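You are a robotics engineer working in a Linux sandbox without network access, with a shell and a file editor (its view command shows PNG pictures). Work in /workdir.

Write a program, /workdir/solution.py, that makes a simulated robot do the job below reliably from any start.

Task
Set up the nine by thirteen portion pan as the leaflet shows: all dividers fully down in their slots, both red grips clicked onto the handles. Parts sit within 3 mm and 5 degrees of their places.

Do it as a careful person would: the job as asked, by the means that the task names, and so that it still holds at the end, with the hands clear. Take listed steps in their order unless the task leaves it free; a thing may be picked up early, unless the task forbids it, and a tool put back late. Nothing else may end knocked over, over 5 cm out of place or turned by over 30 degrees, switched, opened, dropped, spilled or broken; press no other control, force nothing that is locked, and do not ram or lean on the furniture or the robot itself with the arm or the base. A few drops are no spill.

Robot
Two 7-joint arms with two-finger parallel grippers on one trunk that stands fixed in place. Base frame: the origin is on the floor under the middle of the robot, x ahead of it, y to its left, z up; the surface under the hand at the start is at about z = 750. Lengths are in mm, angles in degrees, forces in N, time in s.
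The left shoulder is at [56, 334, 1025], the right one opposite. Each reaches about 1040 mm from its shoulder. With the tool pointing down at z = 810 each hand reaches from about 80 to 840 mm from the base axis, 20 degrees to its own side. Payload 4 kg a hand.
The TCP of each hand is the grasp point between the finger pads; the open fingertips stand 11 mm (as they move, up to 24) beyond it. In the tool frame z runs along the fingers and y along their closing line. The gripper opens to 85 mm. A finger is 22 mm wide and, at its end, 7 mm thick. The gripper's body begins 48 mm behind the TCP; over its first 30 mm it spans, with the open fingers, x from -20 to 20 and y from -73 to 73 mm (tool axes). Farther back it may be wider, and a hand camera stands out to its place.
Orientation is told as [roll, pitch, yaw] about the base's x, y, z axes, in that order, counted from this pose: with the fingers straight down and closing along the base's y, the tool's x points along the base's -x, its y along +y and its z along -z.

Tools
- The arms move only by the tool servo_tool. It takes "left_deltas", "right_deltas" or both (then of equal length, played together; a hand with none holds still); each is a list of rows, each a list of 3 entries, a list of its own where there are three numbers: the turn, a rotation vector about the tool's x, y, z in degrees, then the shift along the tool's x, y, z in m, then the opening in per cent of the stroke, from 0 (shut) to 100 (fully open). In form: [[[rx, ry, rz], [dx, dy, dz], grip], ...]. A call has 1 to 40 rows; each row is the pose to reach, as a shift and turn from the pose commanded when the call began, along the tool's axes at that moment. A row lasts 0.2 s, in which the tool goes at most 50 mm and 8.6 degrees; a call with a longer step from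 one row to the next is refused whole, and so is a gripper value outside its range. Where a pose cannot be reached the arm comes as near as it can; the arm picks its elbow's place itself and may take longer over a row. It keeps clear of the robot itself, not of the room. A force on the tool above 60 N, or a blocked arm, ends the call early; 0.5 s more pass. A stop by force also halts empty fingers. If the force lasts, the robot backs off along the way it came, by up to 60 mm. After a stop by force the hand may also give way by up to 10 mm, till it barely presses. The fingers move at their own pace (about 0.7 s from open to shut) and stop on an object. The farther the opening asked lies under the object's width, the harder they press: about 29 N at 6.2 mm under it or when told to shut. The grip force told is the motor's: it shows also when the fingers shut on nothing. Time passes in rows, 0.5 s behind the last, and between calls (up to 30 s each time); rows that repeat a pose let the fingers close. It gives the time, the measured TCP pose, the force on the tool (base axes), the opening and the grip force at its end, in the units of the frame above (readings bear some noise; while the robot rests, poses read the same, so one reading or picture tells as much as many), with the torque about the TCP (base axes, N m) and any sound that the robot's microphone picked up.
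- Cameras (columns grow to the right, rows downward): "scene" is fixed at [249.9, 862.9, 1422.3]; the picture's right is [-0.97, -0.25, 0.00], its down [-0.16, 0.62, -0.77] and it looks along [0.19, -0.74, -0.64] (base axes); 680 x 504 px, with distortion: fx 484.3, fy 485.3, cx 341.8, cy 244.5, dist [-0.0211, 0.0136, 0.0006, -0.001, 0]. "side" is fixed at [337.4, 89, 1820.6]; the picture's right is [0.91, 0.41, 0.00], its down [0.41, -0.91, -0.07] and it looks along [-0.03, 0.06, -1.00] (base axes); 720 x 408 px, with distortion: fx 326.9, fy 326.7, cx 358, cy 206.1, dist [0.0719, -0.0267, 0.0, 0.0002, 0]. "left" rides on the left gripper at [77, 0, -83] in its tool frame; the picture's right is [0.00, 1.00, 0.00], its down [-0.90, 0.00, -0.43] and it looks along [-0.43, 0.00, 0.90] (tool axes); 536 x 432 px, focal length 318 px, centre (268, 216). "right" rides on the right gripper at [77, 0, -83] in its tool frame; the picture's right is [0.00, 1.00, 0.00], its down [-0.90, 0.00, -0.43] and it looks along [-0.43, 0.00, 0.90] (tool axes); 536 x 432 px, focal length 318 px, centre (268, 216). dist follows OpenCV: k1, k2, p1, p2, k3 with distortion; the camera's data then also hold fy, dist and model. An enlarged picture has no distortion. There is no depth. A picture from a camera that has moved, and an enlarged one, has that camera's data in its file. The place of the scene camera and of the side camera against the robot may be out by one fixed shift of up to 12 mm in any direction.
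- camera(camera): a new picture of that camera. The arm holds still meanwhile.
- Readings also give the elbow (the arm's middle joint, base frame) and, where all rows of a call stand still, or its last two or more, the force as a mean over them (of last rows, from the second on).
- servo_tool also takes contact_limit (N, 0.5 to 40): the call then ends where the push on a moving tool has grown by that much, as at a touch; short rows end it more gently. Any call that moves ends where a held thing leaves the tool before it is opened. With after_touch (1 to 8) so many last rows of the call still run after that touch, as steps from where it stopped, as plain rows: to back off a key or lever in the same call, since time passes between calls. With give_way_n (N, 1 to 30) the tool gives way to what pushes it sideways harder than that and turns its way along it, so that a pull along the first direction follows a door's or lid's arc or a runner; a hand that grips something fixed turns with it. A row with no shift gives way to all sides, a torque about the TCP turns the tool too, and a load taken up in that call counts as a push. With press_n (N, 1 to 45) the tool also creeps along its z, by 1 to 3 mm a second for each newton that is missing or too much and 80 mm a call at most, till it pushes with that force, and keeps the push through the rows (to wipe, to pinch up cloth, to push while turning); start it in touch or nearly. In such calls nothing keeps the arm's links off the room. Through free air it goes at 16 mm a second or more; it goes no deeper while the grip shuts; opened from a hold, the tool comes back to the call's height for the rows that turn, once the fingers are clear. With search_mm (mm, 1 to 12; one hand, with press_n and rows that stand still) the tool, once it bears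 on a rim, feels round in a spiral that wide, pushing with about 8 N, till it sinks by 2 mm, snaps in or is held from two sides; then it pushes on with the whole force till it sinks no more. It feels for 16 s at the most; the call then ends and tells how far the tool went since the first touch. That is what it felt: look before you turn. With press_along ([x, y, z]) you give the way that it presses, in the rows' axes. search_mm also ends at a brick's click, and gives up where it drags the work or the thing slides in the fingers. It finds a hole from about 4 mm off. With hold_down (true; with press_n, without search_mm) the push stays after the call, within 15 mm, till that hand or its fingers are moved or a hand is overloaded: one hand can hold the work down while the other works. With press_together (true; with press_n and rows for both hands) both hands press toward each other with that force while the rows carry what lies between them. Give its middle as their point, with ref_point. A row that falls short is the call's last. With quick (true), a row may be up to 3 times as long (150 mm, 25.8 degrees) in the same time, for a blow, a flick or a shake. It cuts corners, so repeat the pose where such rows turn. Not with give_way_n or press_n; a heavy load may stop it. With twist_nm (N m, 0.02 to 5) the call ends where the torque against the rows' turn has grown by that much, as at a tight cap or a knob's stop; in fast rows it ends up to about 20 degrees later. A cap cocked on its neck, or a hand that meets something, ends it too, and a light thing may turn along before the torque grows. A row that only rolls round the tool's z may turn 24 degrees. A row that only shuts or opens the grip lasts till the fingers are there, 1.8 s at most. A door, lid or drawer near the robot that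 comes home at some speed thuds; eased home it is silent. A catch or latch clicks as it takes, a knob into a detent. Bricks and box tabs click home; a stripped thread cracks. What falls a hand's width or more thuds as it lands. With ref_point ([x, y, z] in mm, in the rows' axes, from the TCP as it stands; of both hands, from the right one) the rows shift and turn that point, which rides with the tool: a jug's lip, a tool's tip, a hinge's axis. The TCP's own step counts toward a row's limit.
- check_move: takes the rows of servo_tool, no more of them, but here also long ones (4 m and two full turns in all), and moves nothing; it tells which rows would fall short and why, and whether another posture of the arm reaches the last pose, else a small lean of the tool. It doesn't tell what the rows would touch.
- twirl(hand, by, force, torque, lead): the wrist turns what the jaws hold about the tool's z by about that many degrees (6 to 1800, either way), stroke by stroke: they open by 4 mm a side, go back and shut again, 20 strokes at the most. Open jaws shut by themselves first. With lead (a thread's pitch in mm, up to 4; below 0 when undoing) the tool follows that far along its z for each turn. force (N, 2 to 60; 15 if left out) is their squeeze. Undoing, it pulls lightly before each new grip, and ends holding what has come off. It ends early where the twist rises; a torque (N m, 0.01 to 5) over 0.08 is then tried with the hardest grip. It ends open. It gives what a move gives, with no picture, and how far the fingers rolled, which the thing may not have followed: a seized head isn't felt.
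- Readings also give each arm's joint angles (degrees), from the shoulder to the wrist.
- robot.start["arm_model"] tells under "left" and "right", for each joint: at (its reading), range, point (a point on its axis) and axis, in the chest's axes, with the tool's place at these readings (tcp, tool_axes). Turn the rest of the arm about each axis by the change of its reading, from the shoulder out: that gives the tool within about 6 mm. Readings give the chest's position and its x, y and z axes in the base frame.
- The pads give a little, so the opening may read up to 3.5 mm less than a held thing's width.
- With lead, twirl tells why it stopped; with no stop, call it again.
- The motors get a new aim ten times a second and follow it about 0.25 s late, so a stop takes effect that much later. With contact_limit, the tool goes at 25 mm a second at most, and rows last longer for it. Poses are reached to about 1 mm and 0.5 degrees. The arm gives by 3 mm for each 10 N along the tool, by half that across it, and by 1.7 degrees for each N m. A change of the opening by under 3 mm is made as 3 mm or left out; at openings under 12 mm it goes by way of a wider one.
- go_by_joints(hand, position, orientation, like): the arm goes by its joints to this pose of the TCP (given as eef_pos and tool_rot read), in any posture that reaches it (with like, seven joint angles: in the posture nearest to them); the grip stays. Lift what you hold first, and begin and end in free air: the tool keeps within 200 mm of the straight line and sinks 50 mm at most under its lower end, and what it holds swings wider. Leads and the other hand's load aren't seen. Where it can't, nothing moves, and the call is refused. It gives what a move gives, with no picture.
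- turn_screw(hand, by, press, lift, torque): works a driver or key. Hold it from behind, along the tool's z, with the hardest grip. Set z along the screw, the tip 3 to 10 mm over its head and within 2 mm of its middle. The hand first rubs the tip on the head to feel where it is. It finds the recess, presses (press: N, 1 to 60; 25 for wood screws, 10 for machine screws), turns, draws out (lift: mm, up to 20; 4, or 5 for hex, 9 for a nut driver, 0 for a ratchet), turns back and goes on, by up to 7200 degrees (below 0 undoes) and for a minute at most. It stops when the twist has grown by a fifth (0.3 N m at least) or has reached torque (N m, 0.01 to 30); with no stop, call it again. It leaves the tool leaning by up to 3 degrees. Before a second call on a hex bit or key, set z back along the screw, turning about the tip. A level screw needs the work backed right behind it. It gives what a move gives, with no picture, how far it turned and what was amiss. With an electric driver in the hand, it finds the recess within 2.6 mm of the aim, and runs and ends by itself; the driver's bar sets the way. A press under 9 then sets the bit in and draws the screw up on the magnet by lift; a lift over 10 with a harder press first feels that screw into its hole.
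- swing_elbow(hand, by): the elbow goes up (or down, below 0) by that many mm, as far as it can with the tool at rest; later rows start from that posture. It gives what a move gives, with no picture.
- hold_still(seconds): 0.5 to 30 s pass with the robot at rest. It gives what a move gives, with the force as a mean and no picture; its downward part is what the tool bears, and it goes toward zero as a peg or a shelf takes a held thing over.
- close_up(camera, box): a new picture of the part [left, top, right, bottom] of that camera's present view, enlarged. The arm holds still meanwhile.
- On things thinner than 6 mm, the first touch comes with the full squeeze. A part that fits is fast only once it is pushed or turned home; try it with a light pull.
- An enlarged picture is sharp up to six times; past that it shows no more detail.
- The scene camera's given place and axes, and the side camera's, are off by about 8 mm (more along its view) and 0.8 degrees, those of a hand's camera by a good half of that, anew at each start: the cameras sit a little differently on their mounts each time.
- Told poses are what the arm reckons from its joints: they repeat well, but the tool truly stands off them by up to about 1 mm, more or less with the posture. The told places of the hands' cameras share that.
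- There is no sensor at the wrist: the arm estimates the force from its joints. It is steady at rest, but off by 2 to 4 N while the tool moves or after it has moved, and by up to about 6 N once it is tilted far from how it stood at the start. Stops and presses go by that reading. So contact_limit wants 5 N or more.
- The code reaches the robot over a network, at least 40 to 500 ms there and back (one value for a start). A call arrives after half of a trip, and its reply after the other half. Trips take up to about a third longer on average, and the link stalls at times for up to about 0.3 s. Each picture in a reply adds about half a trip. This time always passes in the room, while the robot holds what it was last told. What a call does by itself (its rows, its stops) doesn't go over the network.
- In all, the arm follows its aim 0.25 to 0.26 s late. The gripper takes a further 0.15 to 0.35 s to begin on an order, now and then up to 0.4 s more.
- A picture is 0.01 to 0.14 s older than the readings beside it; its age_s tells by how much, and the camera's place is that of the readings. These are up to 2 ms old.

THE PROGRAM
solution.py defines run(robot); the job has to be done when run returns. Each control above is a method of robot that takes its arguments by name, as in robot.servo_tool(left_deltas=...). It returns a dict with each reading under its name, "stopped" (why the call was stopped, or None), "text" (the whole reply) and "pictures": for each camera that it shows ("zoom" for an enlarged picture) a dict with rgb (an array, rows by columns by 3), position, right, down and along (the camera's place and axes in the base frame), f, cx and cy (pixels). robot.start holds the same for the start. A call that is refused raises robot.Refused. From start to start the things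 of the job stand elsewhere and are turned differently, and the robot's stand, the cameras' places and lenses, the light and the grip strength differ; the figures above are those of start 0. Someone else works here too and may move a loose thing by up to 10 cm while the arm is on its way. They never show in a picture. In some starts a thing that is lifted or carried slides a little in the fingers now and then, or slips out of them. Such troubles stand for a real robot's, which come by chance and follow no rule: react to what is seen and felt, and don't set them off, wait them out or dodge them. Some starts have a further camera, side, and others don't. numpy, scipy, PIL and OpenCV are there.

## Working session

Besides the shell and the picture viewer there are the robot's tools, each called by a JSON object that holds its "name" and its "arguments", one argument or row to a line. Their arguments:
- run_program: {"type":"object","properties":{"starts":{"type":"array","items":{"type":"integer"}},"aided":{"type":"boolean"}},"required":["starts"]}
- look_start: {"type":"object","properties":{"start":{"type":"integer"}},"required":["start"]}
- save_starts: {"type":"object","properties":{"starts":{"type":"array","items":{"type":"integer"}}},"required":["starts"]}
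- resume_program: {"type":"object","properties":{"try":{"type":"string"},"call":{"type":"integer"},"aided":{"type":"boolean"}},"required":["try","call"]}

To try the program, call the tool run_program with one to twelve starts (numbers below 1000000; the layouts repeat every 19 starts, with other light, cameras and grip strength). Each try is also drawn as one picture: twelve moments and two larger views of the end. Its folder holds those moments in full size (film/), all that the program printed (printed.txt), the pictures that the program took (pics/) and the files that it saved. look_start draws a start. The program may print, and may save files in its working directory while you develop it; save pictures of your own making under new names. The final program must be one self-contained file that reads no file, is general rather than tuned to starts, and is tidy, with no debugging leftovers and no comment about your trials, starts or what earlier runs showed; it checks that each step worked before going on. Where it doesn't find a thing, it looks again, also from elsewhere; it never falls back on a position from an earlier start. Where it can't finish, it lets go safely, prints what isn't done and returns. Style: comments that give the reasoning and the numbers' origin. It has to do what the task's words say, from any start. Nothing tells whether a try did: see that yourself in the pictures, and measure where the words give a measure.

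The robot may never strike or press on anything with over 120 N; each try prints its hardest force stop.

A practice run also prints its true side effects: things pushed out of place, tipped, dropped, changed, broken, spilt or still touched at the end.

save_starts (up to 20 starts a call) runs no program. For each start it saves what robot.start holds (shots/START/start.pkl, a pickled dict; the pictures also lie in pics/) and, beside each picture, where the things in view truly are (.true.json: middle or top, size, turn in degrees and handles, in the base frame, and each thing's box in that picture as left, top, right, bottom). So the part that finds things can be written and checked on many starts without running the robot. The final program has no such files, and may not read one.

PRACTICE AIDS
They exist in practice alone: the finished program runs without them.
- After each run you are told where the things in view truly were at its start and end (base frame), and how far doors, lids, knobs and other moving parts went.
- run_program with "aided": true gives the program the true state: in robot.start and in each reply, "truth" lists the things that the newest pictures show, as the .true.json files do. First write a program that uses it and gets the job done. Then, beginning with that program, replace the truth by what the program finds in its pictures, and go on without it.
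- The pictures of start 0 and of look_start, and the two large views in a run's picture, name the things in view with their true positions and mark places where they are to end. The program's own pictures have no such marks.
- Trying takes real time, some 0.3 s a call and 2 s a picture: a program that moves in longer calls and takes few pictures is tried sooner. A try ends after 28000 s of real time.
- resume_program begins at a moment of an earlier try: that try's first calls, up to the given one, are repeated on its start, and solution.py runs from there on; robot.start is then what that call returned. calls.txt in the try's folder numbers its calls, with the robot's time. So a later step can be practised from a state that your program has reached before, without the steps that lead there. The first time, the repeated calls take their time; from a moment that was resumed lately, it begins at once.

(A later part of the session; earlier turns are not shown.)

```bash
cd /workdir && wc -l src/*.py && cat src/g_job.py
```

```text
   120 src/a_head.py
   152 src/a_parts.py
   308 src/b_motion.py
   232 src/c_view.py
   188 src/d_plates.py
    99 src/d_seek.py
    47 src/dev.py
   153 src/e_grips.py
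   321 src/f_plan.py
   739 src/g_job.py
    16 src/x_data.py
    17 src/x_dump.py
    25 src/x_force.py
     9 src/x_loop.py
    32 src/x_pair.py
    56 src/x_pinch.py
    18 src/x_raise.py
  2532 total


# ---------------------------------------------------------------- the job

CARRY = 75.0    # a divider over its seat: the lower edge clears the rim by 25 mm
ENTRY = 54.0    # the lower edge is 4 mm over the rim
ENGAGED = 35.0  # the ends are 7 mm down between the ribs
TRIES = 12      # for each part
# Matches of an outline: an upright divider mirrors the wood and reaches 0.5, one that lies 0.55 or more.
FAINT, PLAIN = 0.44, 0.54


class Job:
    """What is known of the scene, and the steps of the work."""

    def __init__(self, robot):
        self.link = Link(robot)
        self.left, self.right = self.hands = Hand(self.link, "left"), Hand(self.link, "right")
        self.left.other, self.right.other = self.right, self.left
        self.pan = None
        self.racked = {LONG: [], SHORT: []}  # poses, nearest to the pan first
        self.racks = {}                      # blocks of each rack
        self.loose = []                      # poses of the grips that are still to be fitted
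        self.done = []                       # kind and slot of what is in place
        self.lost = None                     # the last known pose of a part that has been moved, but is not in place
        self.tried = []                      # tool poses of grasps that failed on the present part
        self.drags = []                      # where it lay and how it was drawn, each time it had to be freed
        self.misfit = False                  # that part stands at its place, but has failed the check
        self.clicks = 0                      # clicks heard before it was last taken

    def blocks(self):
        """The boxes of the racks, and of the parts whose places are known."""
        parts = [(kind, self.pan @ slot) for kind, slot in self.done] + [(GRIP, pose) for pose in self.loose]
        parts += [(kind, pose) for kind, poses in self.racked.items() for pose in poses]
        return sum(self.racks.values(), []) + [put(pose, kind.corners) for kind, pose in parts]

    def count(self, kind):
        """How many parts of this kind are in place."""
        return sum(done is kind for done, _ in self.done)

    def open_slots(self, kind):
        return [slot for slot in kind.slots if not any(slot is filled for _, filled in self.done)]

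    def ground(self, floor=BOARD_Z):
        return Ground(self.pan, self.blocks(), floor)

    @property
    def holder(self):
        return next((hand for hand in self.hands if hand.load), None)

    # ---- looking

    def look(self, hand, position, yaw=180, lean=0):
        """A picture from about that place; the camera comes nearer to the shoulder if it must."""
        pose = eye_pose(np.array(position, float), yaw, lean)
        reach = hand.to_wrist(pose)
        hand.travel(shifted(pose, -unit(reach) * max(0, norm(reach) - SPAN[1])), opening=STROKE, rest=1)
        return hand.picture().hide(hand.other)

    def nearer_hand(self, point, handy=None):
        """The hand on that side; near the middle, the one that is at work anyway."""
        if handy and abs(point[1]) < 130:
            return handy
        return self.left if point[1] > 0 else self.right

    def find_pan(self, hand):
        for position in ([540, 80, 1300], [460, 250, 1300], [460, -100, 1300], [660, 80, 1300]):
            pan = search_pan(self.look(hand, position))
            if pan is not None:
                return pan
        raise Trouble("the pan was not found")

    def calibrate_cameras(self, higher):
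        """Finds the pan and calibrates both hand cameras on its rim; higher raises all the viewpoints."""
        self.left.lens, self.right.lens = np.zeros((2, 7))
        pans = [self.find_pan(self.left)]
        for hand in self.hands:
            # Turning about the vertical shows the mount's shift, moving sideways its roll.
            s, middle = hand.side, pans[-1][:3, 3] + UP * higher
            places = (([20, 130 * s, 380], 180, 0), ([50, 40 * s, 300], 180, 15), ([-20, -90 * s, 380], 180, 0),
                      ([-30, 20 * s, 370], 135 * s, 0), ([-30, 0, 350], 90 * s, 0))
            views = [self.look(hand, middle + place, yaw, lean) for place, yaw, lean in places]
            pans.append(calibrate(hand, views, pans[-1]))
            print(hand.name, "lens", hand.lens, pans[-1][:2, 3], bearing(pans[-1][:3, 0]))  # DEV
        # The two arms' readings differ by up to 4 mm.
        if gap(pans[1], pans[2])[0] > 8:
            raise Trouble("the two cameras do not agree on the pan")
        self.pan, self.right.offset = pans[1], (pans[1] - pans[2])[:3, 3]
        self.right.aim = shifted(self.right.aim, self.right.offset)

    def survey(self):
        """Calibrates the cameras, and finds pan, racks and grips."""
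        # From the start the hands may stand close together, so the outer one leaves first.
        for hand in sorted(self.hands, key=lambda h: -h.side * h.aim[1, 3]):
            hand.unwind()
        for higher in (0, 50, 25, 75):
            try:
                self.calibrate_cameras(higher)
                break
            except Trouble as trouble:
                print(f"{trouble}; trying again")
        else:
            raise Trouble("the cameras could not be calibrated on the pan")
        self.look_at_rack(SHORT)
        self.look_for_grips(self.right)
        self.look_at_rack(LONG)

    def check_pan(self, hand):
        """Measures the pan anew from above, for it may have been moved."""
        for x, y, z in ((-30, 30, 380), (-30, 30, 380), (10, -20, 420)):
            view = self.look(hand, put(self.pan, [x, y * hand.side, z]))
            pan = fit_pan(view, self.pan)
            if pan is not None:
                print("pan moved", (inv(self.pan) @ pan)[:2, 3], round(bearing((inv(self.pan) @ pan)[:3, 0]), 2))  # DEV
                self.pan = pan
                return view
            self.pan = self.find_pan(hand)
        raise Trouble("the pan's rim could not be measured")

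    def look_at_rack(self, kind):
        """Finds the dividers of this kind that stand in their rack."""
        side, stray = 1 if kind is LONG else -1, self.lost is not None
        count = len(kind.slots) - self.count(kind) - stray
        places = [put(self.pan, [x, y * side, 0]) for x, y in ((-80, 310), (-80, 400), (40, 330), (-80, -310))]
        if self.racked[kind]:
            places.insert(0, np.mean(self.racked[kind], 0)[:3, 3])
        poses = []
        for place in places:
            view = self.look(self.nearer_hand(place), [place[0] - 10, place[1], RACK_TOP + 330])
            found = [refine(kind, pose, [view], UPRIGHT_SPREAD, 5)[0] for pose in standing(view, kind, self.pan)]
            poses = max(poses, found, key=len)
            if len(poses) >= count or stray:
                break
        print("RACK", kind.name, len(poses), "of", count)  # DEV
        if stray:
            # They are taken from the pan's side, so the stray one is the nearest; it may also hide another.
            poses = poses[len(poses) - count:] if len(poses) >= count else self.racked[kind]
        self.racked[kind] = poses
        if poses:
            last = poses[-1]
            self.racks[kind] = rack_blocks(kind, last if put(inv(last), self.pan[:3, 3])[1] > 0 else last @ HALF_TURN)

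    def look_for_grips(self, hand):
        """Finds the grips that are not on a handle yet, from right to left."""
        fitted = [put(self.pan, slot[:3, 3]) for kind, slot in self.done if kind is GRIP]
        self.loose = []
        for x, y in ((-120, 0), (-120, 220), (-120, -220), (0, 0)):
            place, known = put(self.pan, [x, y, 420]), fitted + [pose[:3, 3] for pose in self.loose]
            poses = red_places(self.look(self.nearer_hand(place, hand), place, lean=10), self.pan)
            poses = [pose for pose in poses if all(norm((pose[:3, 3] - other)[:2]) > 30 for other in known)]
            self.loose += poses[:2 - len(known)]
            if len(self.loose) + len(fitted) == 2:
                break
        self.loose.sort(key=lambda pose: pose[1, 3])

    def grip_view(self, hand, points):
        """An enlarged picture of these points, without the other hand and the other loose grip."""
        view = hand.close_up(points).hide(hand.other)
        for pose in self.loose:
            view.cover(block(pose, [0, 0, 0], GRIP.size + 3))
        return view

    def views_of(self, hand, kind, rough, wishes):
        """Pictures of a part at about this pose, from about the wished directions."""
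        views = []
        for pose in viewpoints(hand, rough[:3, 3], 270 if kind is GRIP else 370, wishes, self.ground()):
            if hand.visit(pose):
                views.append(self.grip_view(hand, put(rough, kind.corners * [1.6, 3, 3])) if kind is GRIP
                             else hand.picture().hide(hand.other))
        if len(views) < 2:
            raise Trouble(f"the {hand.name} camera can't get near the {kind.name}")
        return views

    def locate(self, hand, kind, rough):
        """The pose of a part that lies in any way at about this pose, and how well it fits the pictures."""
        hand = self.nearer_hand(rough[:3, 3], hand)
        along, across = level([0, 0, 0], bearing(rough[:3, 0]))[:3, :2].T
        if kind is GRIP:
            part, score = seek_grip(self.views_of(hand, kind, rough, [UP, UP + along, UP - along]), rough[:3, 3])
        else:
            wishes = [UP] + [UP + 0.6 * way for way in (across, -across, along, -along)]
            views = self.views_of(hand, kind, rough, wishes)
            known = [block(self.pan, BOARD_MIDDLE, BOARD_HALF), *pan_blocks(self.pan), *handle_blocks(self.pan),
                     *self.blocks()]
            # One that stands in its slot is tried first: its top edge and its neighbour's look like one that lies.
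            part, score = refine(kind, self.pan @ self.open_slots(kind)[0],
                                 [view.without_edges(known) for view in views], UPRIGHT_SPREAD, 5)
            part, score = (part, 1) if score > FAINT - 0.06 else seek_divider(kind, views, rough, known, self.ground())
        print("SEEN", kind.name, put(inv(self.pan), part[:3, 3]), "x", part[:3, 0], "z", part[:3, 2], round(score, 2), truth_near(kind, part))  # DEV
        return part, score

    def find_stray(self, hand, kind):
        """Looks for a divider that is not in its rack: where it was last, and then all over the board."""
        places = [self.pan @ level([x, y, 0], 45) for x, y in ((-40, 0), (-80, 260), (-80, -260), (-200, 0))]
        best = (None, PLAIN - 0.04)
        for place in [self.lost] * (self.lost is not None) + places:
            # It is measured well only near the middle of the pictures.
            for _ in range(3):
                rough = level([*place[:2, 3], BOARD_Z + 35], bearing(place[:3, 0]))
                place, score = self.locate(hand, kind, rough)
                best = max(best, (place, score), key=lambda fit: fit[1])
                if score < PLAIN:
                    break
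                if gap(place, rough)[0] < 100:
                    return place
        if best[0] is None:
            raise Trouble(f"the {kind.name} was not found")
        return best[0]

    def find(self, hand, kind):
        """The pose of the part that comes next."""
        if kind is GRIP:
            self.look_for_grips(hand)
            if self.loose:
                # The handles are fitted from right to left, too; but a lost grip comes first.
                k = 0 if self.lost is None else np.argmin([gap(pose, self.lost)[0] for pose in self.loose])
                rough = self.loose.pop(k)
                part, score = self.locate(hand, kind, rough)
                if score > FAINT and gap(part, rough)[0] < 100:
                    return part
            raise Trouble("the grip was not found")
        self.look_at_rack(kind)
        if self.lost is None and self.racked[kind]:
            return self.racked[kind].pop(0)
        self.look_for_grips(hand)
        self.lost = self.find_stray(hand, kind)
        return self.lost

    # ---- taking

    def fetch(self, kind, slot):
        """Finds the next part and takes it; returns the hand that has it, or None if it has fallen into place."""
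        seat = self.pan @ slot
        # The hand that is likely to take it does the looking.
        expected = (self.loose if kind is GRIP else self.racked[kind]) if self.lost is None else []
        grasp = expected and choose_grasp(self.hands, kind, expected[0], seat, Ground(self.pan, []))
        hand = grasp.hand if grasp else self.nearer_hand((seat if self.lost is None else self.lost)[:3, 3])
        for _ in range(7):
            self.check_pan(hand)
            part, seat = self.find(hand, kind), self.pan @ slot
            if lies_in(kind, part, seat) and not self.misfit:
                return None
            ground = self.ground(min(BOARD_Z, put(part, kind.corners)[:, 2].min() + 3))
            grasp = choose_grasp(self.hands, kind, part, seat, ground, self.tried)
            if grasp is None:
                if kind is GRIP or not self.drags or not self.clear_lane(part):
                    self.drag(kind, part, ground)
                continue
            if grasp.hand is not hand:
                # Each hand goes by its own camera, for the two arms' readings differ a little.
                hand = grasp.hand
                self.check_pan(hand)
            self.pick_up(grasp, kind, part, ground)
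            if not (grasp.hold.shallow and part[2, 3] < BOARD_Z + RIM_TOP / 2):
                return hand
            # The tips' corners may lose it if it is turned; on the pan the fingers can reach round it.
            self.put_down(hand)
        raise Trouble(f"the {kind.name} can't be got into the open")

    def pick_up(self, grasp, kind, part, ground):
        """Takes the part and lifts it clear; a stray one gently, as it may be caught."""
        hand = grasp.hand
        hold = grasp.hold  # DEV
        print("PICK", kind.name, hand.name, part[:3, 3], dict(roll=hold.roll, along=hold.along, lean=hold.lean, depth=hold.depth, skew=round(grasp.skew)))  # DEV
        stray = self.lost is not None
        self.take(grasp, kind, part)
        self.misfit, self.clicks = False, self.link.clicks
        stops = [shifted(hand.aim, shift) for shift in way_out(hand, part, ground)] if stray else []
        low = (stops or [hand.aim])[-1]
        print("WAY OUT", [(T - hand.aim)[:3, 3] for T in stops])  # DEV
        free = hand.move(*stops, hand.raised(low), step=15, rest=1, **({"contact_limit": 20} if stray else {}))
        # A divider that is hooked under a handle would draw the pan along, and the pan is too light to be felt.
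< truncated lines 291-482 >
        along, misses = guess[:3, 0], []
        for view in views:
            edges = RimEdges(view.without(put(plate, kind.corners)), self.pan, 8)
            ends = np.abs(edges.outward @ self.pan[:3, :3].T @ along) > 0.9
            if ends.sum() > 8:
                here, there = edges.misses(self.pan)[ends], edges.misses(shifted(self.pan, along))[ends]
                misses.append(np.median(here / (here - there)))
        # The fingers fix the divider's plane; it can only have slid within that.
        change = inv(guess) @ shifted(plate, -along * np.mean(misses or [0]))
        pivot = turn_vector(change[:3, :3])[1]
        print("watch", change[:3, 3], turn_vector(change[:3, :3]), round(score, 2), "rim", np.array(misses))  # DEV
        if not misses or np.abs(misses).max() > 4:
            raise Trouble("the pan is not where it was")
        if score < FAINT - 0.08:
            raise Trouble(f"the {kind.name} is not where it was in the fingers")
        holder.held = nudged(holder.held, np.r_[change[0, 3], 0, change[2, 3], 0, pivot, 0])

    def line_up(self, hand, plate):
        """Brings the held divider to this pose, by what the other hand's camera sees."""
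        self.watch(hand, slide=10, sink=12, pivot=8)
        hand.go(plate @ inv(hand.held), step=6, swing=1.5, rest=1)
        for _ in range(3):
            self.watch(hand, slide=4, sink=6, pivot=3)
            along, aside, up = ends_off(hand.load, hand.pose @ hand.held, plate).T
            print("entry error", along, aside, up)  # DEV
            # There is 1 mm of play at each end, and the slots' mouths take in a little more than that.
            if np.abs(along).max() < 0.6 and np.abs(aside).max() < 1.1 and np.ptp(up) < 2.5:
                return
            hand.trim()
            hand.go(plate @ inv(hand.held), step=2, swing=1, rest=1)

    def insert(self, hand, seat, doubtful):
        """Lowers the held divider into its slot; if it is doubtful how it is held, that is measured first."""
        def heights():
            return ends_off(kind, hand.pose @ hand.held, seat)[:, 2]

        kind, over = hand.load, shifted(seat, UP * CARRY)
        hand.travel(over @ inv(hand.held), step=30, swing=6, rest=1)
        if doubtful:
            hold = hand.hold
            self.locate_held(hand)
            if hand.hold.roll != hold.roll:
                raise Trouble("the divider is upside down")
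            hand.go(over @ inv(hand.held), step=10, swing=3, rest=1)
        self.post_watcher(hand, shifted(seat, UP * ENTRY))
        along, aside = 0.0, np.zeros(2)
        for other_side in (1.2, -1.2, 0, 2.2, -2.2, 0, 0):
            yaw = np.degrees((aside[1] - aside[0]) / (2 * kind.half))
            self.line_up(hand, seat @ level([along, aside.mean(), ENTRY], yaw))
            hand.move(shifted(hand.aim, UP * (ENGAGED - ENTRY)), step=2, rest=1, contact_limit=7)
            # A caught end is seldom felt, for the divider pivots in the fingers; but it is seen to stay up.
            self.watch(hand, slide=4, sink=10, pivot=9)
            up = heights()
            caught = up > ENGAGED + 3.5
            print("CAUGHT" if caught.any() else "engaged", up, along, aside)  # DEV
            if not caught.any():
                break
            # On the rim (50, less the corner's 3 mm) it stands too far towards that end; on a rib (42), off to a side.
            along += 0.7 * np.sign(up[0] - up[1]) * (np.ptp(up) > 2)
            if up.max() < 45.5:
                aside[caught] = other_side
            hand.go(shifted(hand.aim, UP * (CARRY - ENGAGED - 5)), step=8)
        else:
            raise Trouble("the divider does not enter its slot")
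        # It slides down freely; the last millimetres go slowly, until it is felt to stand on the floor.
        hand.move(shifted(hand.aim, -UP * (heights().mean() - 5)), step=4, contact_limit=10)
        hand.move(shifted(hand.aim, -UP * (heights().mean() + 2.5)), step=1, contact_limit=8)
        print("seat", heights().mean())  # DEV
        if heights().mean() > 10:
            hand.go(shifted(hand.aim, UP * (CARRY - heights().mean())), step=8)
            raise Trouble("the divider sticks in its slot")
        self.release(hand, UP * 60)

    def press(self, kind, seat, along, force):
        """Presses on the part's top with shut fingers; returns how far above its place it is there."""
        options, ground = [], self.ground()
        # The fingers stand askew, or a divider's edge could wedge between them and be lifted.
        for hand, lean, yaw in itertools.product(self.hands, both(0, 8, 16, 24), both(30, 150)):
            R = pointing(yaw, lean)
            tool = seat @ frame([along, 0, kind.size[2]] + from_corner(R) - R[:, 2] * tip_length(0), R)
            strain = hand.strain(np.array([tool, shifted(tool, UP * 90)])).max()
            cost = (5 * strain + 0.5 * abs(lean) + 0.1 * sum(gap(tool, hand.aim)) + 0.03 * abs(hand.roll(tool))
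                    + ground.risk([shifted(tool, UP * 1.5)], [0]))
            options.append((cost, hand, tool))
        _, hand, tool = min(options, key=lambda option: option[0])
        hand.travel(shifted(tool, UP * 55), opening=0)
        if hand.move(shifted(tool, UP * 5), step=4, contact_limit=8) or force > 10:
            hand.move(shifted(hand.aim, -UP * (6 + 0.75 * force)), step=1, contact_limit=force)
        height = hand.pose[2, 3] - tool[2, 3]
        print("PRESS", hand.name, along, round(height, 1))  # DEV
        hand.go(shifted(hand.aim, UP * 50), step=25)
        return height

    # ---- grips

    def click_on(self, hand, seat):
        """Presses the held grip onto its handle."""
        hand.travel(shifted(seat, UP * 36) @ inv(hand.held), step=30, swing=6, rest=1)
        self.measure_grip(hand)
        for _ in range(3):
            hand.go(shifted(seat, UP * 15) @ inv(hand.held), step=5, swing=2, rest=1)
            self.measure_grip(hand)
            hand.trim()
            hand.go(shifted(seat, UP * 12) @ inv(hand.held), step=2, swing=1, rest=1)
            # It snaps on at 15 to 24 N; a stretched arm gives by up to 0.7 mm for each of them.
            hand.move(shifted(hand.aim, -UP * 35), step=1, contact_limit=28)
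            print("clicks", self.link.clicks - self.clicks, (hand.pose @ hand.held)[2, 3] - seat[2, 3])  # DEV
            pivot = self.measure_grip(hand)
            if self.link.clicks > self.clicks or abs(pivot) < 4:
                break
            # It has 2 mm of play between the handle's arms; an end that lands on one stays up.
            seat = shifted(seat, seat[:3, 0] * 2 * np.sign(pivot))
            hand.go(shifted(hand.aim, UP * 18), step=3)
        self.release(hand, UP * 60)

    # ---- one part

    def check_divider(self, kind, seat):
        """Feels whether the divider is down at both ends, and presses it home if it is not."""
        for force in (8, 20, 20):
            heights = [self.press(kind, seat, along, force) for along in both(kind.half - 27)]
            # Pressing, the fingers read up to 2.5 mm low; over an empty slot they sink by 6 mm or more.
            if max(heights) < 2:
                return min(heights) > -4.5
            # One that stands this high is caught or askew, and pressing would only wedge it.
            if max(heights) > 18:
                break
        return False

    def check_grip(self, hand, seat):
        """Whether the grip is on its handle and has clicked; without the click it sits only 1 mm higher."""
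        views = self.views_of(hand, GRIP, seat, [UP + seat[:3, 0], UP - seat[:3, 0]])
        part, share = fit_grip(seat, views, np.array([3, 3, 3, 0.3, 3, 3]))
        print("CHECK", (inv(seat) @ part)[:3, 3], turn_vector((inv(seat) @ part)[:3, :3]), round(share, 2), truth_near(GRIP, part))  # DEV
        for along in both(0, 25):
            if self.link.clicks == self.clicks and share > 0.3 and lies_in(GRIP, part, seat):
                self.press(GRIP, seat, along, 30)
        # Two slanting views may misjudge its height by 10 mm; the click tells the rest.
        return self.link.clicks > self.clicks and share > 0.3 and gap(part, seat)[0] < 15

    def place(self, kind, slot):
        """One try at putting the next part in this slot."""
        hand, doubtful = self.holder, self.holder is not None
        if doubtful:
            hand.park()
            self.check_pan(hand.other)
        else:
            hand = self.fetch(kind, slot)
        seat = self.pan @ slot
        for _ in range(4):
            if self.holder is None:
                break
            ways = seat_costs(hand, kind, seat, self.ground(), [hand.hold]).get(hand.hold)
            if not ways:
                hand, doubtful = self.pass_on(hand, seat), False
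                continue
            end = min(ways, key=lambda way: way[0] + 0.2 * gap(hand.pose @ hand.held, way[1])[1])[1]
            if kind is GRIP:
                self.click_on(hand, end)
            else:
                self.insert(hand, end, doubtful)
        if self.holder:
            raise Trouble(f"no hand got a hold on the {kind.name} that suits its place")
        self.lost = seat
        hand = hand or self.nearer_hand(seat[:3, 3])
        if not (self.check_grip(hand, seat) if kind is GRIP else self.check_divider(kind, seat)):
            self.misfit = True
            raise Trouble(f"the {kind.name} is not home in its place")

    def put_down(self, hand, keep_free=()):
        """Lays the held part down: a divider aslant over the pan, which it spans, and a grip before the pan."""
        ground, options = Ground(self.pan, [*self.blocks(), *keep_free]), []
        side = min((frame(R=turn(X * roll)) for roll in (0, 90, 180, 270)),
                   key=lambda side: tilt((side @ inv(hand.held))[:3, 2]))
        # Square to the pan a divider could drop into a slot, and lengthwise between two others.
        for x, y, yaw in (grid([-175], span(-200, 200, 25), span(0, 345, 15)) if hand.load is GRIP
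                          else grid([0], [0], both(15, 30, 150, 165))):
            part = self.pan @ level([x, y, 0], yaw) @ side
            tool = shifted(part, -UP * ground.over(put(part, hand.load.cloud)).min()) @ inv(hand.held)
            crowding = sum(max(0, 110 - gap(part, grip)[0]) for grip in self.loose)  # a grip's length and a finger
            options.append((5 * hand.strain(tool) + tool[2, 3] + 0.05 * sum(gap(tool, hand.aim)) + crowding
                            + min(ground.risk([tool], [hand.hold.opening]), 200), tool))
        tool = min(options, key=lambda option: option[0])[1]
        hand.travel(shifted(tool, UP * 30))
        hand.move(shifted(tool, -UP * 10), step=3, contact_limit=6)
        self.lost = hand.pose @ hand.held
        self.release(hand, UP * 60)

    def recover(self, trouble, kind, again):
        """Gets the hands clear after a failed try; a part that has failed again, or is not due, is laid down."""
        if isinstance(trouble, Dropped):
            hand = trouble.hand
            self.lost = hand.pose @ hand.held
            hand.move(opening=hand.hold.opening)
            hand.move(backed(hand.aim, 30), shifted(backed(hand.aim, 30), UP * 40), step=20)
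        if self.left.load and self.right.load:
            self.release(self.left, -60 * self.left.aim[:3, 2])
        if self.holder:
            self.holder.other.park()
            if again or self.holder.load is not kind:
                self.put_down(self.holder)

    def fill(self, kind, slot):
        """Puts a part in this slot, trying again after whatever goes wrong."""
        trouble, had_it = None, False
        for _ in range(TRIES):
            try:
                if trouble:
                    print(f"{trouble}; trying again")
                    again, had_it = had_it, self.holder is not None and not had_it
                    self.recover(trouble, kind, again)
                self.place(kind, slot)
            except Trouble as new:
                trouble = new
            except (ValueError, cv2.error):
                trouble = Trouble("the pictures gave nothing to measure")
                print(traceback.format_exc()); builtins.print(traceback.format_exc()[-500:])  # DEV
            else:
                self.done.append((kind, slot))
                self.lost, self.tried, self.drags, self.misfit = None, [], [], False
                self.clicks = self.link.clicks
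                return
        raise trouble

    def inspect(self, kind):
        """Looks at the dividers from both sides, where a raised end shows; returns the slots of the doubtful ones."""
        hand, across = self.nearer_hand(self.pan[:3, 3]), (self.pan @ kind.slots[0])[:3, 1]
        self.check_pan(hand)
        views = self.views_of(hand, kind, shifted(self.pan, UP * RIM_TOP), [UP + 0.6 * across, UP - 0.6 * across])
        # Slanting views may be off by some millimetres, so each is judged by the rim that it shows.
        pans = [self.pan if pan is None else pan for pan in (fit_pan(view, self.pan) for view in views)]
        return [slot for slot in kind.slots if looks_raised(kind, slot, views, pans)]

    def fill_all(self, kind):
        """Puts in all parts of this kind; a divider that seems to have risen since its check is done again."""
        for slot in kind.slots:
            self.fill(kind, slot)
        for slot in [] if kind is GRIP else self.inspect(kind):
            print(f"a {kind.name} looks raised; trying again")
            self.done = [entry for entry in self.done if entry[1] is not slot]
            self.lost = self.pan @ slot
            self.fill(kind, slot)

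    def leave(self):
        """Lays down what is still held, and takes the hands away."""
        for step in [lambda: self.holder and self.put_down(self.holder), self.left.park, self.right.park]:
            try:
                step()
            except Trouble as trouble:
                print(trouble)


def ends_off(kind, part, place):
    """How far each end of the part is from its end of the place: lengthwise, sideways and up."""
    ends = np.array([-X, X]) * kind.half
    return put(inv(place) @ part, ends) - ends


def lies_in(kind, part, seat):
    """Whether the part stands in its place or right over it, so that it only needs pressing down."""
    error, ends = inv(seat) @ part, ends_off(kind, part, seat)
    return abs(error[0, 3]) < 5 and np.abs(ends[:, 1]).max() < 3 and ends[:, 2].max() < 15 and error[2, 2] > 0.96


def run(robot):
    job = Job(robot)
    try:
        job.survey()
        for kind in (LONG, SHORT, GRIP):
            job.fill_all(kind)
        print("All nine dividers are down in their slots and both grips have clicked on.")
    except Trouble as trouble:
        missing = [f"{len(kind.slots) - job.count(kind)} x {kind.name}" for kind in (LONG, SHORT, GRIP)]
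        print(f"Stopped, as {trouble}. Not in place: {', '.join(missing)}.")
    job.leave()
```

```bash
cd /workdir && sed -n 288,485p src/g_job.py
```

```text
        except Dropped:
            raise
        except Trouble:
            return False
        return ground.over(put(part, hand.load.cloud), ground.wide).min() > -3

    def drag(self, kind, part, ground):
        """Presses on a part that leaves no room for the fingers, and draws it into the open."""
        hand, tool, width, shift = choose_drag(self.hands, kind, part, ground, self.drags)
        print("DRAG", hand.name, put(inv(part), tool[:3, 3]), width, shift)  # DEV
        self.lost = part
        self.drags.append((part, shift))
        hand.travel(shifted(tool, UP * 60), opening=width, rest=2)
        hand.go(shifted(tool, UP * 20), step=15)
        # The pads hold better on the part than the part does on wood.
        if not hand.move(shifted(tool, -UP * 20), step=2, contact_limit=6):
            hand.move(press_n=10, rest=3)
            # Arm and fingers bend by some millimetres before the part moves.
            hand.move(shifted(hand.aim, shift + unit(shift) * (3 + width / 6)), step=5, rest=1, press_n=10)
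            self.lost = shifted(part, shift)
        hand.go(shifted(hand.aim, UP * 60), step=20)

    def clear_lane(self, divider):
        """Lays a grip aside that is in line with a stray divider, as that can only be drawn out lengthwise."""
        lane = level(divider[:3, 3], bearing(divider[:3, 0]))
        for grip in self.loose:
            # Half a grip, half the divider and a finger make 80 mm.
            if abs(put(inv(lane), grip[:3, 3])[1]) < 95:
                print("CLEAR LANE", put(inv(self.pan), grip[:3, 3]))  # DEV
                self.lost = grip
                if self.fetch(GRIP, GRIP.slots[0]):
                    self.put_down(self.holder, [block(lane, [0, 0, 0], [500, 100, 80])])
                self.lost, self.drags = divider, []
                return True
        return False

    def last_look(self, hand, kind, hold, part):
        """Corrects the part's pose across the fingers, and makes sure that it is still there."""
        if kind is GRIP:
            view = self.grip_view(hand, put(part, kind.corners * 1.4))
            # One picture tells where it is across the line of sight, and how it is turned about it.
            sight = np.abs(hold.pose[:3, 2])
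            seen, share = fit_grip(part, [view], np.r_[2 - 1.95 * sight, 0.05 + 2 * sight])
            there = share > 0.4 and gap(seen, part)[0] < 8
            print("last look", (inv(part) @ seen)[:3, 3], round(share, 2))  # DEV
        else:
            view = hand.picture().hide(hand.other)
            spread = [1, 0.1, 1, 0.1, 0.3, 0.05] if hold.pinch else [0.1, 1, 0.1, 0.1, 0.05, 0.3]
            seen, score = refine(kind, part, [view], np.array(spread))
            there = max(score, match(kind, seen[None], [view], kind.lengthwise)[0]) > 0.3
            print("last look", (inv(part) @ seen)[:3, 3], round(score, 2), match(kind, seen[None], [view], kind.lengthwise))  # DEV
        # In the other hand it is felt to be there, while much of it may be out of sight.
        if not (there or hand.other.load):
            raise Trouble(f"the {kind.name} is no longer where it was")
        return seen if there else part

    def take(self, grasp, kind, part):
        """Closes the fingers on the part."""
        hand, hold = grasp.hand, grasp.hold
        self.tried.append(part @ grasp.pose)
        hand.travel(backed(part @ grasp.pose, 90 if hand.other.load else 55), opening=grasp.opening, rest=2)
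        part = self.last_look(hand, kind, hold, part)
        goal = backed(part @ grasp.pose, -6 * hold.shallow)
        hand.go(backed(goal, hold.depth + 20), step=15)
        free = hand.move(goal, step=2 if hold.pinch else 5, contact_limit=7)
        short = gap(goal, hand.pose)[0]
        if not free and short > (hold.depth + 7 if hold.pinch else 0.4 * hold.depth):
            hand.go(backed(hand.aim, 50), step=15)
            raise Trouble(f"the fingers met something on their way to the {kind.name}")
        # The tips come forward as they shut: on a surface they have to ride along it.
        riding = {"press_n": 10, "rest": 4} if hold.shallow or (hold.pinch and not free) else {}
        if riding:
            hand.move(**riding)
        hand.move(opening=hold.closed, **riding)
        self.lost = part
        if not (hold.width + hold.closed) / 2 < hand.width < hold.width + 3 + 0.4 * abs(grasp.skew):
            hand.move(opening=grasp.opening)
            hand.go(backed(hand.aim, 50), step=15)
            raise Trouble(f"the fingers missed the {kind.name}")
        self.tried.pop()
        hand.load, hand.hold = kind, hold
        hand.held = inv(hand.pose) @ part if hold.pinch else inv(backed(hold.pose, short))

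    def release(self, hand, way):
        """Opens the fingers and draws them away by this vector."""
        opening = hand.hold.opening + 4 * hand.hold.pinch
        hand.load = None
        hand.move(opening=opening)
        start = hand.aim
        if not hand.move(shifted(start, way), step=15) and gap(start, hand.pose)[0] < 30:
            raise Trouble(f"the {hand.name} hand can't draw away")

    def measure_grip(self, hand):
        """Measures how the grip sits in the fingers, which fix its two sides; returns how far it has pivoted."""
        guess = hand.pose @ hand.held
        closing = np.abs(hand.held[1, :3])
        view = hand.close_up(put(guess, GRIP.corners * 1.3))
        seen, share = fit_grip(guess, [view], np.r_[[4, 0.5, 0.5] * (1 - 0.6 * closing), 0.1 + 0.2 * closing],
                               squash=1 - closing * (1 - hand.width / hand.hold.width))
        print("in hand", (inv(guess) @ seen)[:3, 3], turn_vector((inv(guess) @ seen)[:3, :3]), round(share, 2), truth_near(GRIP, seen))  # DEV
        if share < 0.3:
            return 0.0
        hand.held = inv(hand.pose) @ seen
        return turn_vector((inv(guess) @ seen)[:3, :3])[1]

    def locate_held(self, holder, towards=None):
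        """Measures the held part with the other hand's camera: from about that direction, or else broadside."""
        kind = holder.load
        if kind is GRIP:
            self.measure_grip(holder)
        guess = holder.pose @ holder.held
        if towards is None:
            towards = guess[:3, 1] * np.sign(guess[:3, 1] @ (UP * 500 - holder.other.to_wrist(holder.aim)))
        wishes = [towards + UP * 0.3, towards + UP + 0.7 * guess[:3, 0], towards + UP - 0.7 * guess[:3, 0], UP]
        views = self.views_of(holder.other, kind, guess, wishes)
        if kind is GRIP:
            part, score = fit_grip(guess, views, np.array([3, 3, 3, 1, 3, 3]))
        else:
            # This also checks the side of the notches.
            fits = [fit_held(kind, holder.pose, guess @ frame(R=turn(X * roll)), views) for roll in (0, 180)]
            part, score = fits[int(fits[1][1] > fits[0][1] + 0.04)]
        print("HELD", (inv(guess) @ part)[:3, 3], turn_vector((inv(guess) @ part)[:3, :3]), round(score, 2), truth_near(kind, part))  # DEV
        if score < FAINT or gap(part, guess)[0] > 40:
            raise Trouble(f"the {kind.name} was not seen in the {holder.name} hand")
        holder.held = inv(holder.pose) @ part
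        holder.hold = min((hold for hold in kind.holds if hold.width == holder.hold.width),
                          key=lambda hold: sum(gap(hold.pose, inv(holder.held))))
        return part

    def pass_on(self, giver, seat):
        """The other hand takes the part, with a hold that suits its seat if there is one."""
        taker, kind, ground = giver.other, giver.load, self.ground()
        taker.park()
        hold = next_hold(inv(giver.held), giver.width, seat_costs(taker, kind, seat, ground))[0]
        if hold is None:
            others = {hold: [(abs(hold.along) + abs(hold.lean), None)] for hold in kind.holds if hold.depth > 10}
            hold = next_hold(inv(giver.held), giver.width, others)[0]
        if hold is None:
            raise Trouble(f"there is no room on the {kind.name} for the {taker.name} hand")
        giving, taking = meeting(giver, hold, ground)
        giver.travel(giving, step=30, swing=6, rest=1)
        part = self.locate_held(giver, -taking[:3, 2])
        if seat_costs(giver, kind, seat, ground, [giver.hold]):
            return giver  # seen in the open, it is the right way up after all
        grasp = choose_grasp([taker], kind, part, seat, ground, self.tried)
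        if grasp is None:
            raise Trouble(f"the {kind.name} can't be taken from the {giver.name} hand")
        hold = grasp.hold  # DEV
        print("PASS", taker.name, dict(roll=hold.roll, along=hold.along, lean=hold.lean, depth=hold.depth, skew=round(grasp.skew)))  # DEV
        self.take(grasp, kind, part)
        self.release(giver, -60 * giver.aim[:3, 2])
        giver.park()
        return taker

    # ---- dividers

    def post_watcher(self, holder, plate):
        """Takes the other hand's camera to where it watches a divider: broadside, 35 degrees off the vertical.

        From there the top edge is bright, and no other edge of the pan lines up with it.
        """
        watcher, options = holder.other, []
        for end, side, slant in itertools.product((np.eye(4), HALF_TURN), (-35, 35), both(0, 10, 20)):
            pose = plate @ end @ frame(UP * HALF_HEIGHT, turn(X * side) @ turn(Y * slant)) @ eye_pose(UP * 380, 180)
            crowded = max(0, 30 - watcher.room([pose]))
            options.append((watcher.strain(pose) + crowded + 0.3 * abs(slant) + 0.02 * gap(pose, watcher.aim)[1], pose))
        print("post cost", round(min(o[0] for o in options), 1))  # DEV
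        if not any(watcher.visit(pose) for _, pose in sorted(options, key=lambda option: option[0])[:4]):
            raise Trouble(f"the {watcher.name} camera can't get near the divider")

    def watch(self, holder, **ranges):
        """Measures how the divider sits in the fingers, from an enlarged picture of each half."""
        kind, guess = holder.load, holder.pose @ holder.held
        halves = [grid((end * 25, end * (kind.half + 30)), [0], (-50, 35)) for end in (-1, 1)]
        views = [holder.other.close_up(put(guess, half)).hide(holder) for half in halves]
        plate, score = fit_in_plane(kind, guess, views, **ranges)
        # The same pictures show the walls at its ends; measuring from them cancels the camera's errors.
        along, misses = guess[:3, 0], []
        for view in views:
            edges = RimEdges(view.without(put(plate, kind.corners)), self.pan, 8)
            ends = np.abs(edges.outward @ self.pan[:3, :3].T @ along) > 0.9
            if ends.sum() > 8:
                here, there = edges.misses(self.pan)[ends], edges.misses(shifted(self.pan, along))[ends]
                misses.append(np.median(here / (here - there)))
        # The fingers fix the divider's plane; it can only have slid within that.
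        change = inv(guess) @ shifted(plate, -along * np.mean(misses or [0]))
        pivot = turn_vector(change[:3, :3])[1]
        print("watch", change[:3, 3], turn_vector(change[:3, :3]), round(score, 2), "rim", np.array(misses))  # DEV
        if not misses or np.abs(misses).max() > 4:
            raise Trouble("the pan is not where it was")
        if score < FAINT - 0.08:
            raise Trouble(f"the {kind.name} is not where it was in the fingers")
        holder.held = nudged(holder.held, np.r_[change[0, 3], 0, change[2, 3], 0, pivot, 0])

    def line_up(self, hand, plate):
        """Brings the held divider to this pose, by what the other hand's camera sees."""
        self.watch(hand, slide=10, sink=12, pivot=8)
        hand.go(plate @ inv(hand.held), step=6, swing=1.5, rest=1)
```

```bash
cd /workdir && cat src/b_motion.py
```

```text
# ---------------------------------------------------------------- the arms

WRIST_BACK = 310.0                # from the TCP back to the wrist's middle (arm_model)
UPPER_ARM, FOREARM = 421.0, 314.0
SPAN = (275.0, 705.0)             # shoulder to wrist that the elbow's range allows with ease
CARRY_Z = RACK_TOP + 25           # a load passes over all the parts, even if it sags in the fingers
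TRAVEL_Z = RACK_TOP + 90          # empty fingers also pass over a part that lies askew
# Balls that enclose hand and wrist: x, y, z in the tool's frame, and radius.
HAND_BALLS = np.array([[0, 32, -5, 28], [0, -32, -5, 28], [0, 48, -65, 32], [0, -48, -65, 32], [77, 0, -95, 32],
                       [0, 0, -120, 62], [0, 0, -180, 70], [0, 0, -245, 55], [0, 0, -310, 55]], float)
HAND_CORNERS = np.concatenate(gripper_pieces(20))


def backed(T, by):
    """The tool's pose, drawn back along its fingers."""
    return T @ frame([0, 0, -by])


class Link:
    """Makes the calls and keeps the newest readings, which both hands share."""

    def __init__(self, robot):
        self.robot, self.reply = robot, robot.start
        self.clicks = 0

    def __call__(self, control, **arguments):
        try:
            reply = getattr(self.robot, control)(**arguments)
        except self.robot.Refused as refusal:
            raise Trouble(f"{control} was refused: {refusal}")
        if "left_eef_pos" in reply:
            self.reply = reply
        self.clicks += any("heard" in line and ("snap" in line or "click" in line)
                           for line in reply["text"].splitlines())
        return reply


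class Hand:
    """One arm with its gripper and camera."""

    def __init__(self, link, name):
        self.link, self.name = link, name
        self.side = 1 if name == "left" else -1
        self.shoulder = np.array([60.0, 330.0 * self.side, 1025.0])
        self.other = None
        self.offset = np.zeros(3)     # brings this arm's told places into line with the other's
        self.lens = np.zeros(7)       # the camera's mounting error, see View
        self.aim = self.pose          # the commanded pose, from which the rows count
        self.opening = STROKE         # the commanded opening
        self.load = None              # the kind of part in the fingers,
        self.hold = None              # how they hold it,
        self.held = None              # and its pose in the tool's frame

    def reading(self, name):
        return self.link.reply[f"{self.name}_{name}"]

    @property
    def pose(self):
        R = Rotation.from_euler("xyz", self.reading("tool_rot"), degrees=True).as_matrix()
        return frame(self.reading("eef_pos") + self.offset, R @ TOOL_DOWN)

    @property
    def home(self):
        """Beside the work, out of the other arm's way; a load stays over the table."""
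        return frame([450, 450 * self.side, 1060] if self.load else [420, 600 * self.side, 1060], pointing(180))

    @property
    def width(self):
        return self.reading("grip_width")

    # ---- reach; these take one pose or an array of poses

    def to_wrist(self, T):
        return T[..., :3, 3] - WRIST_BACK * T[..., :3, 2] - self.shoulder

    def to_elbow(self, T):
        """From the shoulder to the elbow, with the elbow up."""
        reach = self.to_wrist(T)
        size = norm(reach)[..., None]
        along = np.minimum((UPPER_ARM ** 2 - FOREARM ** 2 + size ** 2) / (2 * size), UPPER_ARM)
        square = unit(np.cross(np.cross(reach, UP), reach))
        return along * unit(reach) + np.sqrt(UPPER_ARM ** 2 - along ** 2) * square

    def roll(self, T):
        """About the last joint's angle; its range is +-175."""
        x, z = T[..., :3, 0], T[..., :3, 2]
        upright = x + x[..., 2:] / np.maximum(1 - z[..., 2:], 1e-3) * (z - UP)  # x, once z is swung straight down
        return wrap(180 + self.side * (bearing(self.to_wrist(T)) - bearing(-upright)))

    def bend(self, T):
        """The wrist's angle; below 0 it is bent backwards, and on the way there it may flip over."""
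        upper, z = self.to_elbow(T), T[..., :3, 2]
        fore = unit(self.to_wrist(T) - upper)
        inwards = (np.cross(np.cross(upper, fore), fore) * z).sum(-1)
        return np.copysign(np.degrees(np.arccos(np.clip((fore * z).sum(-1), -1, 1))), inwards + 1e-9)

    def strain(self, T):
        """By how much (mm or degrees) the pose is out of easy reach; 0 if it is not."""
        reach = norm(self.to_wrist(T))
        return np.max([0 * reach, SPAN[0] - reach, reach - SPAN[1], np.abs(self.bend(T)) - 108,
                       np.abs(self.roll(T)) - 150 + 0.4 * tilt(T[..., :3, 2])], 0)

    def balls(self, T=None):
        """Balls that enclose arm and load as they stand, or as they would at T."""
        pose = self.pose if T is None else T
        elbow = np.array(self.reading("elbow")) if T is None else self.shoulder + self.to_elbow(T)
        arm = np.r_[np.linspace(self.shoulder, elbow, 7), np.linspace(elbow, self.shoulder + self.to_wrist(pose), 6)]
        load = put(pose @ self.held, np.linspace(-X, X, 9) * self.load.half) if self.load else np.zeros((0, 3))
        return (np.r_[put(pose, HAND_BALLS[:, :3]), arm, load],
                np.r_[HAND_BALLS[:, 3], np.full(len(arm), 55), np.full(len(load), 25)])

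    def keeps_clear(self, tool):
        """Whether the hand can get to this pose while the other one is parked, or holds out a part to it."""
        if self.other.load:
            goal = backed(tool, 90)
            return not self.crowded(goal) or self.room(path([self.home, self.raised(goal), goal], 40, 20)) > 21
        return self.room([tool, self.raised(backed(tool, 55))], self.other.home) > 25

    def room(self, poses, other_at=None):
        """The least distance from the other arm over these poses."""
        theirs, their_radii = self.other.balls(other_at)
        return min((norm(mine[:, None] - theirs) - radii[:, None] - their_radii).min()
                   for mine, radii in map(self.balls, poses))

    # ---- moves

    def row(self, T):
        """The servo_tool row that leads from the aim to T."""
        step = inv(self.aim) @ T
        return [turn_vector(step[:3, :3]).tolist(), (step[:3, 3] / 1000).tolist(),
                float(np.clip(self.opening / STROKE * 100, 0, 100))]

    def can_reach(self, way):
        rows = [self.row(T) for T in way[::-1][::len(way) // 30 + 1][::-1]]
        return "fall short" not in self.link("check_move", **{self.name + "_deltas": rows})["text"]

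    def move(self, *goals, opening=None, step=40, swing=8, rest=0, **options):
        """Goes through the goals in straight lines. False if it was stopped or fell short."""
        if opening is not None:
            self.opening = opening
        way = path([self.aim, *(goals or [self.aim])], step, swing)
        way += way[-1:] * rest
        for first in range(0, len(way), 40):
            part = way[first:first + 40]
            reply = self.link("servo_tool", **{self.name + "_deltas": [self.row(T) for T in part]}, **options)
            # After a stop, at the end of its reach or while it presses, the robot aims at where the tool is.
            ended = reply["stopped"] or f"{self.name} hand out of reach" in reply["text"]
            self.aim = self.pose if ended or "press_n" in options else part[-1]
            self.check_load()
            self.other.check_load()
            if ended:
                return False
        return True

    def check_load(self):
        """Raises Dropped if the robot says so, or if the fingers have shut farther than the part allows."""
        gone = f"({self.name} hand): the held thing left" in self.link.reply["text"]
        if self.load and (gone or self.width < (self.hold.width + self.hold.closed) / 2 - 0.2):
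            name, self.load, self.aim = self.load.name, None, self.pose
            raise Dropped(f"a {name} slipped out of the {self.name} hand", self)

    def go(self, *goals, **options):
        """A move through free air, which has to arrive."""
        for _ in range(3):
            self.move(*goals, **options)
            distance, angle = gap(goals[-1], self.pose)
            there = distance < 3 and angle < 2.5 and not self.link.reply["stopped"]
            # Poses are reached to 1 mm; more than that is left over from a touch, where the arm gave way.
            if not there or (distance > 1.3 and options.get("rest")):
                self.aim = self.pose
            if there:
                return
            if self.link.reply["stopped"] or distance > 40:
                break
            goals, options = goals[-1:], dict(step=10, swing=3, rest=2)
        raise Trouble(f"the {self.name} hand did not get to {np.round(goals[-1][:3, 3])}")

    def trim(self):
        """Lets the next move make up for most of what the tool stands off its aim; all of it would overshoot."""
        error = inv(self.aim) @ self.pose
        self.aim = nudged(self.aim, 0.6 * np.r_[error[:3, 3], turn_vector(error[:3, :3])])

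    def raised(self, T):
        """T, lifted till hand and load are clear of all that stands on the board."""
        corners = np.r_[HAND_CORNERS, put(self.held, self.load.corners)] if self.load else HAND_CORNERS
        return shifted(T, UP * max(0, (CARRY_Z if self.load else TRAVEL_Z) - put(T, corners)[:, 2].min()))

    def way_to(self, goal):
        """Up, across and down to the goal, with the wrist's roll inside its range."""
        stops = [self.raised(self.aim), self.raised(goal)]
        rolls = self.roll(np.array(stops[:1] + path(stops, 60, 20)))
        if np.abs(np.diff(rolls)).max() > 180:
            # The short way round crosses the joint's stop: go through the middle of its range.
            middle = (stops[0][:3, 3] + stops[1][:3, 3]) / 2
            ahead = bearing(middle - self.shoulder) + 180
            stops[1:1] = [frame(middle, pointing(ahead - self.side * 0.4 * roll)) for roll in rolls[[0, -1]]]
        way = [self.raised(T) for T in stops[:1] + path(stops, 29, 5.9)] + [goal]
        return [T for T, before in zip(way, [self.aim] + way) if max(gap(T, before)) > 0.01] or [goal]

    def travel(self, goal, **options):
        """Goes to the goal over the top of everything; the other arm makes way if it has to."""
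        if self.wound and not self.load:
            self.park()
        # Even a parked arm may lean its elbow inwards.
        for hand, give_way in ((self.other, Hand.park), (self, Hand.park), (self.other, Hand.unwind)):
            if self.crowded(goal) and not hand.load:
                give_way(hand)
        if self.crowded(goal):
            raise Trouble(f"the other arm is in the way of the {self.name} one")
        self.go(*self.way_to(goal), **options)

    def visit(self, goal):
        """Takes the open hand to a place to look from; False if it can't get there."""
        try:
            self.travel(goal, opening=STROKE, rest=1)
        except Dropped:
            raise
        except Trouble:
            self.park()
            return False
        return True

    def crowded(self, goal):
        """Whether the way leads too near the other arm; the robot doesn't keep the two apart."""
        return self.room(self.way_to(goal)) < min(20, self.room([self.aim]) - 5)

    @property
    def wound(self):
        """Close to the shoulder the first and third joints wind against each other, towards their stops."""
        q = self.reading("joint angles")
        return q[1] < 0 or abs(q[0]) > 100 or abs(q[2]) > 85 or abs(q[4]) > 110

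    @property
    def parked(self):
        return gap(self.aim, self.home)[0] < 5

    def park(self):
        if not self.parked:
            if self.crowded(self.home):
                # Draw back along the fingers and outwards before turning.
                self.move(self.raised(shifted(backed(self.aim, 40), Y * self.side * 100)))
            self.move(*self.way_to(self.home))
        if not self.parked or (self.wound and not self.load):
            self.unwind()

    def unwind(self):
        """Home by the joints, into the plain elbow-up posture for which strain() holds."""
        plain = np.array([-bearing(self.to_wrist(self.home)) * self.side, 15, 0, 90, 0, 75, self.roll(self.home)])
        if not self.go_by_joints(self.home, plain):
            # A wide change of posture takes the tool too far off its line for one call.
            for q in np.linspace(self.reading("joint angles"), plain, 5)[1:-1]:
                stop = self.pose_at(q)
                self.go_by_joints(shifted(stop, UP * max(0, self.home[2, 3] - stop[2, 3])), q)
            if not self.go_by_joints(self.home, plain) and not self.parked:
                raise Trouble(f"the {self.name} arm can't get back")

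    def go_by_joints(self, goal, like):
        try:
            self.link("go_by_joints", hand=self.name, position=(goal[:3, 3] - self.offset).tolist(), like=like.tolist(),
                      orientation=Rotation.from_matrix(goal[:3, :3] @ TOOL_DOWN).as_euler("xyz", degrees=True).tolist())
        except Trouble:
            return False
        self.aim = goal if max(gap(goal, self.pose)) < 3 else self.pose
        self.check_load()
        return self.aim is goal

    def pose_at(self, q):
        """The tool's pose at these joint angles."""
        model = self.link.robot.start["arm_model"][self.name]
        T = frame(UP * self.shoulder[2])
        for by, point, axis in zip(q - model["at"], np.array(model["point"]), np.array(model["axis"])):
            T = T @ frame(point, turn(axis * by)) @ frame(-point)
        return T @ frame(model["tcp"], np.transpose(model["tool_axes"]))

    # ---- pictures

    def picture(self):
        return View(self.link("camera", camera=self.name)["pictures"][self.name], self)

    def close_up(self, points):
        """An enlarged picture of these points."""
        local = put(inv(self.pose @ CAMERA), points)
        pixels = PICTURE / 2 + FOCAL * local[:, :2] / np.maximum(local[:, 2:], 1)
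        shape = PICTURE / PICTURE[1]
        half = np.clip((np.ptp(pixels, axis=0) / shape).max(), PICTURE[1] / 5, PICTURE[1]) / 2 * shape
        middle = np.clip((pixels.max(0) + pixels.min(0)) / 2, half, PICTURE - half)
        box = [int(v) for v in np.r_[middle - half, middle + half]]
        return View(self.link("close_up", camera=self.name, box=box)["pictures"]["zoom"], self)


def path(stops, step, swing):
    """Poses along straight lines through the stops, at most step mm and swing degrees apart."""
    poses = []
    for start, goal in zip(stops, stops[1:]):
        distance, angle = gap(start, goal)
        count = int(max(1, np.ceil(distance / step), np.ceil(angle / swing)))
        by = turn_vector(start[:3, :3].T @ goal[:3, :3])
        poses += [frame(start[:3, 3] + (goal[:3, 3] - start[:3, 3]) * k / count,
                        start[:3, :3] @ turn(by * k / count)) for k in range(1, count + 1)]
    return poses


def eye_pose(position, yaw, lean=0):
    """Tool pose with the camera at the position, looking lean degrees from straight down."""
    R = pointing(yaw, CAMERA_LEAN - lean)
    return frame(position - R @ CAMERA[:3, 3], R)
```

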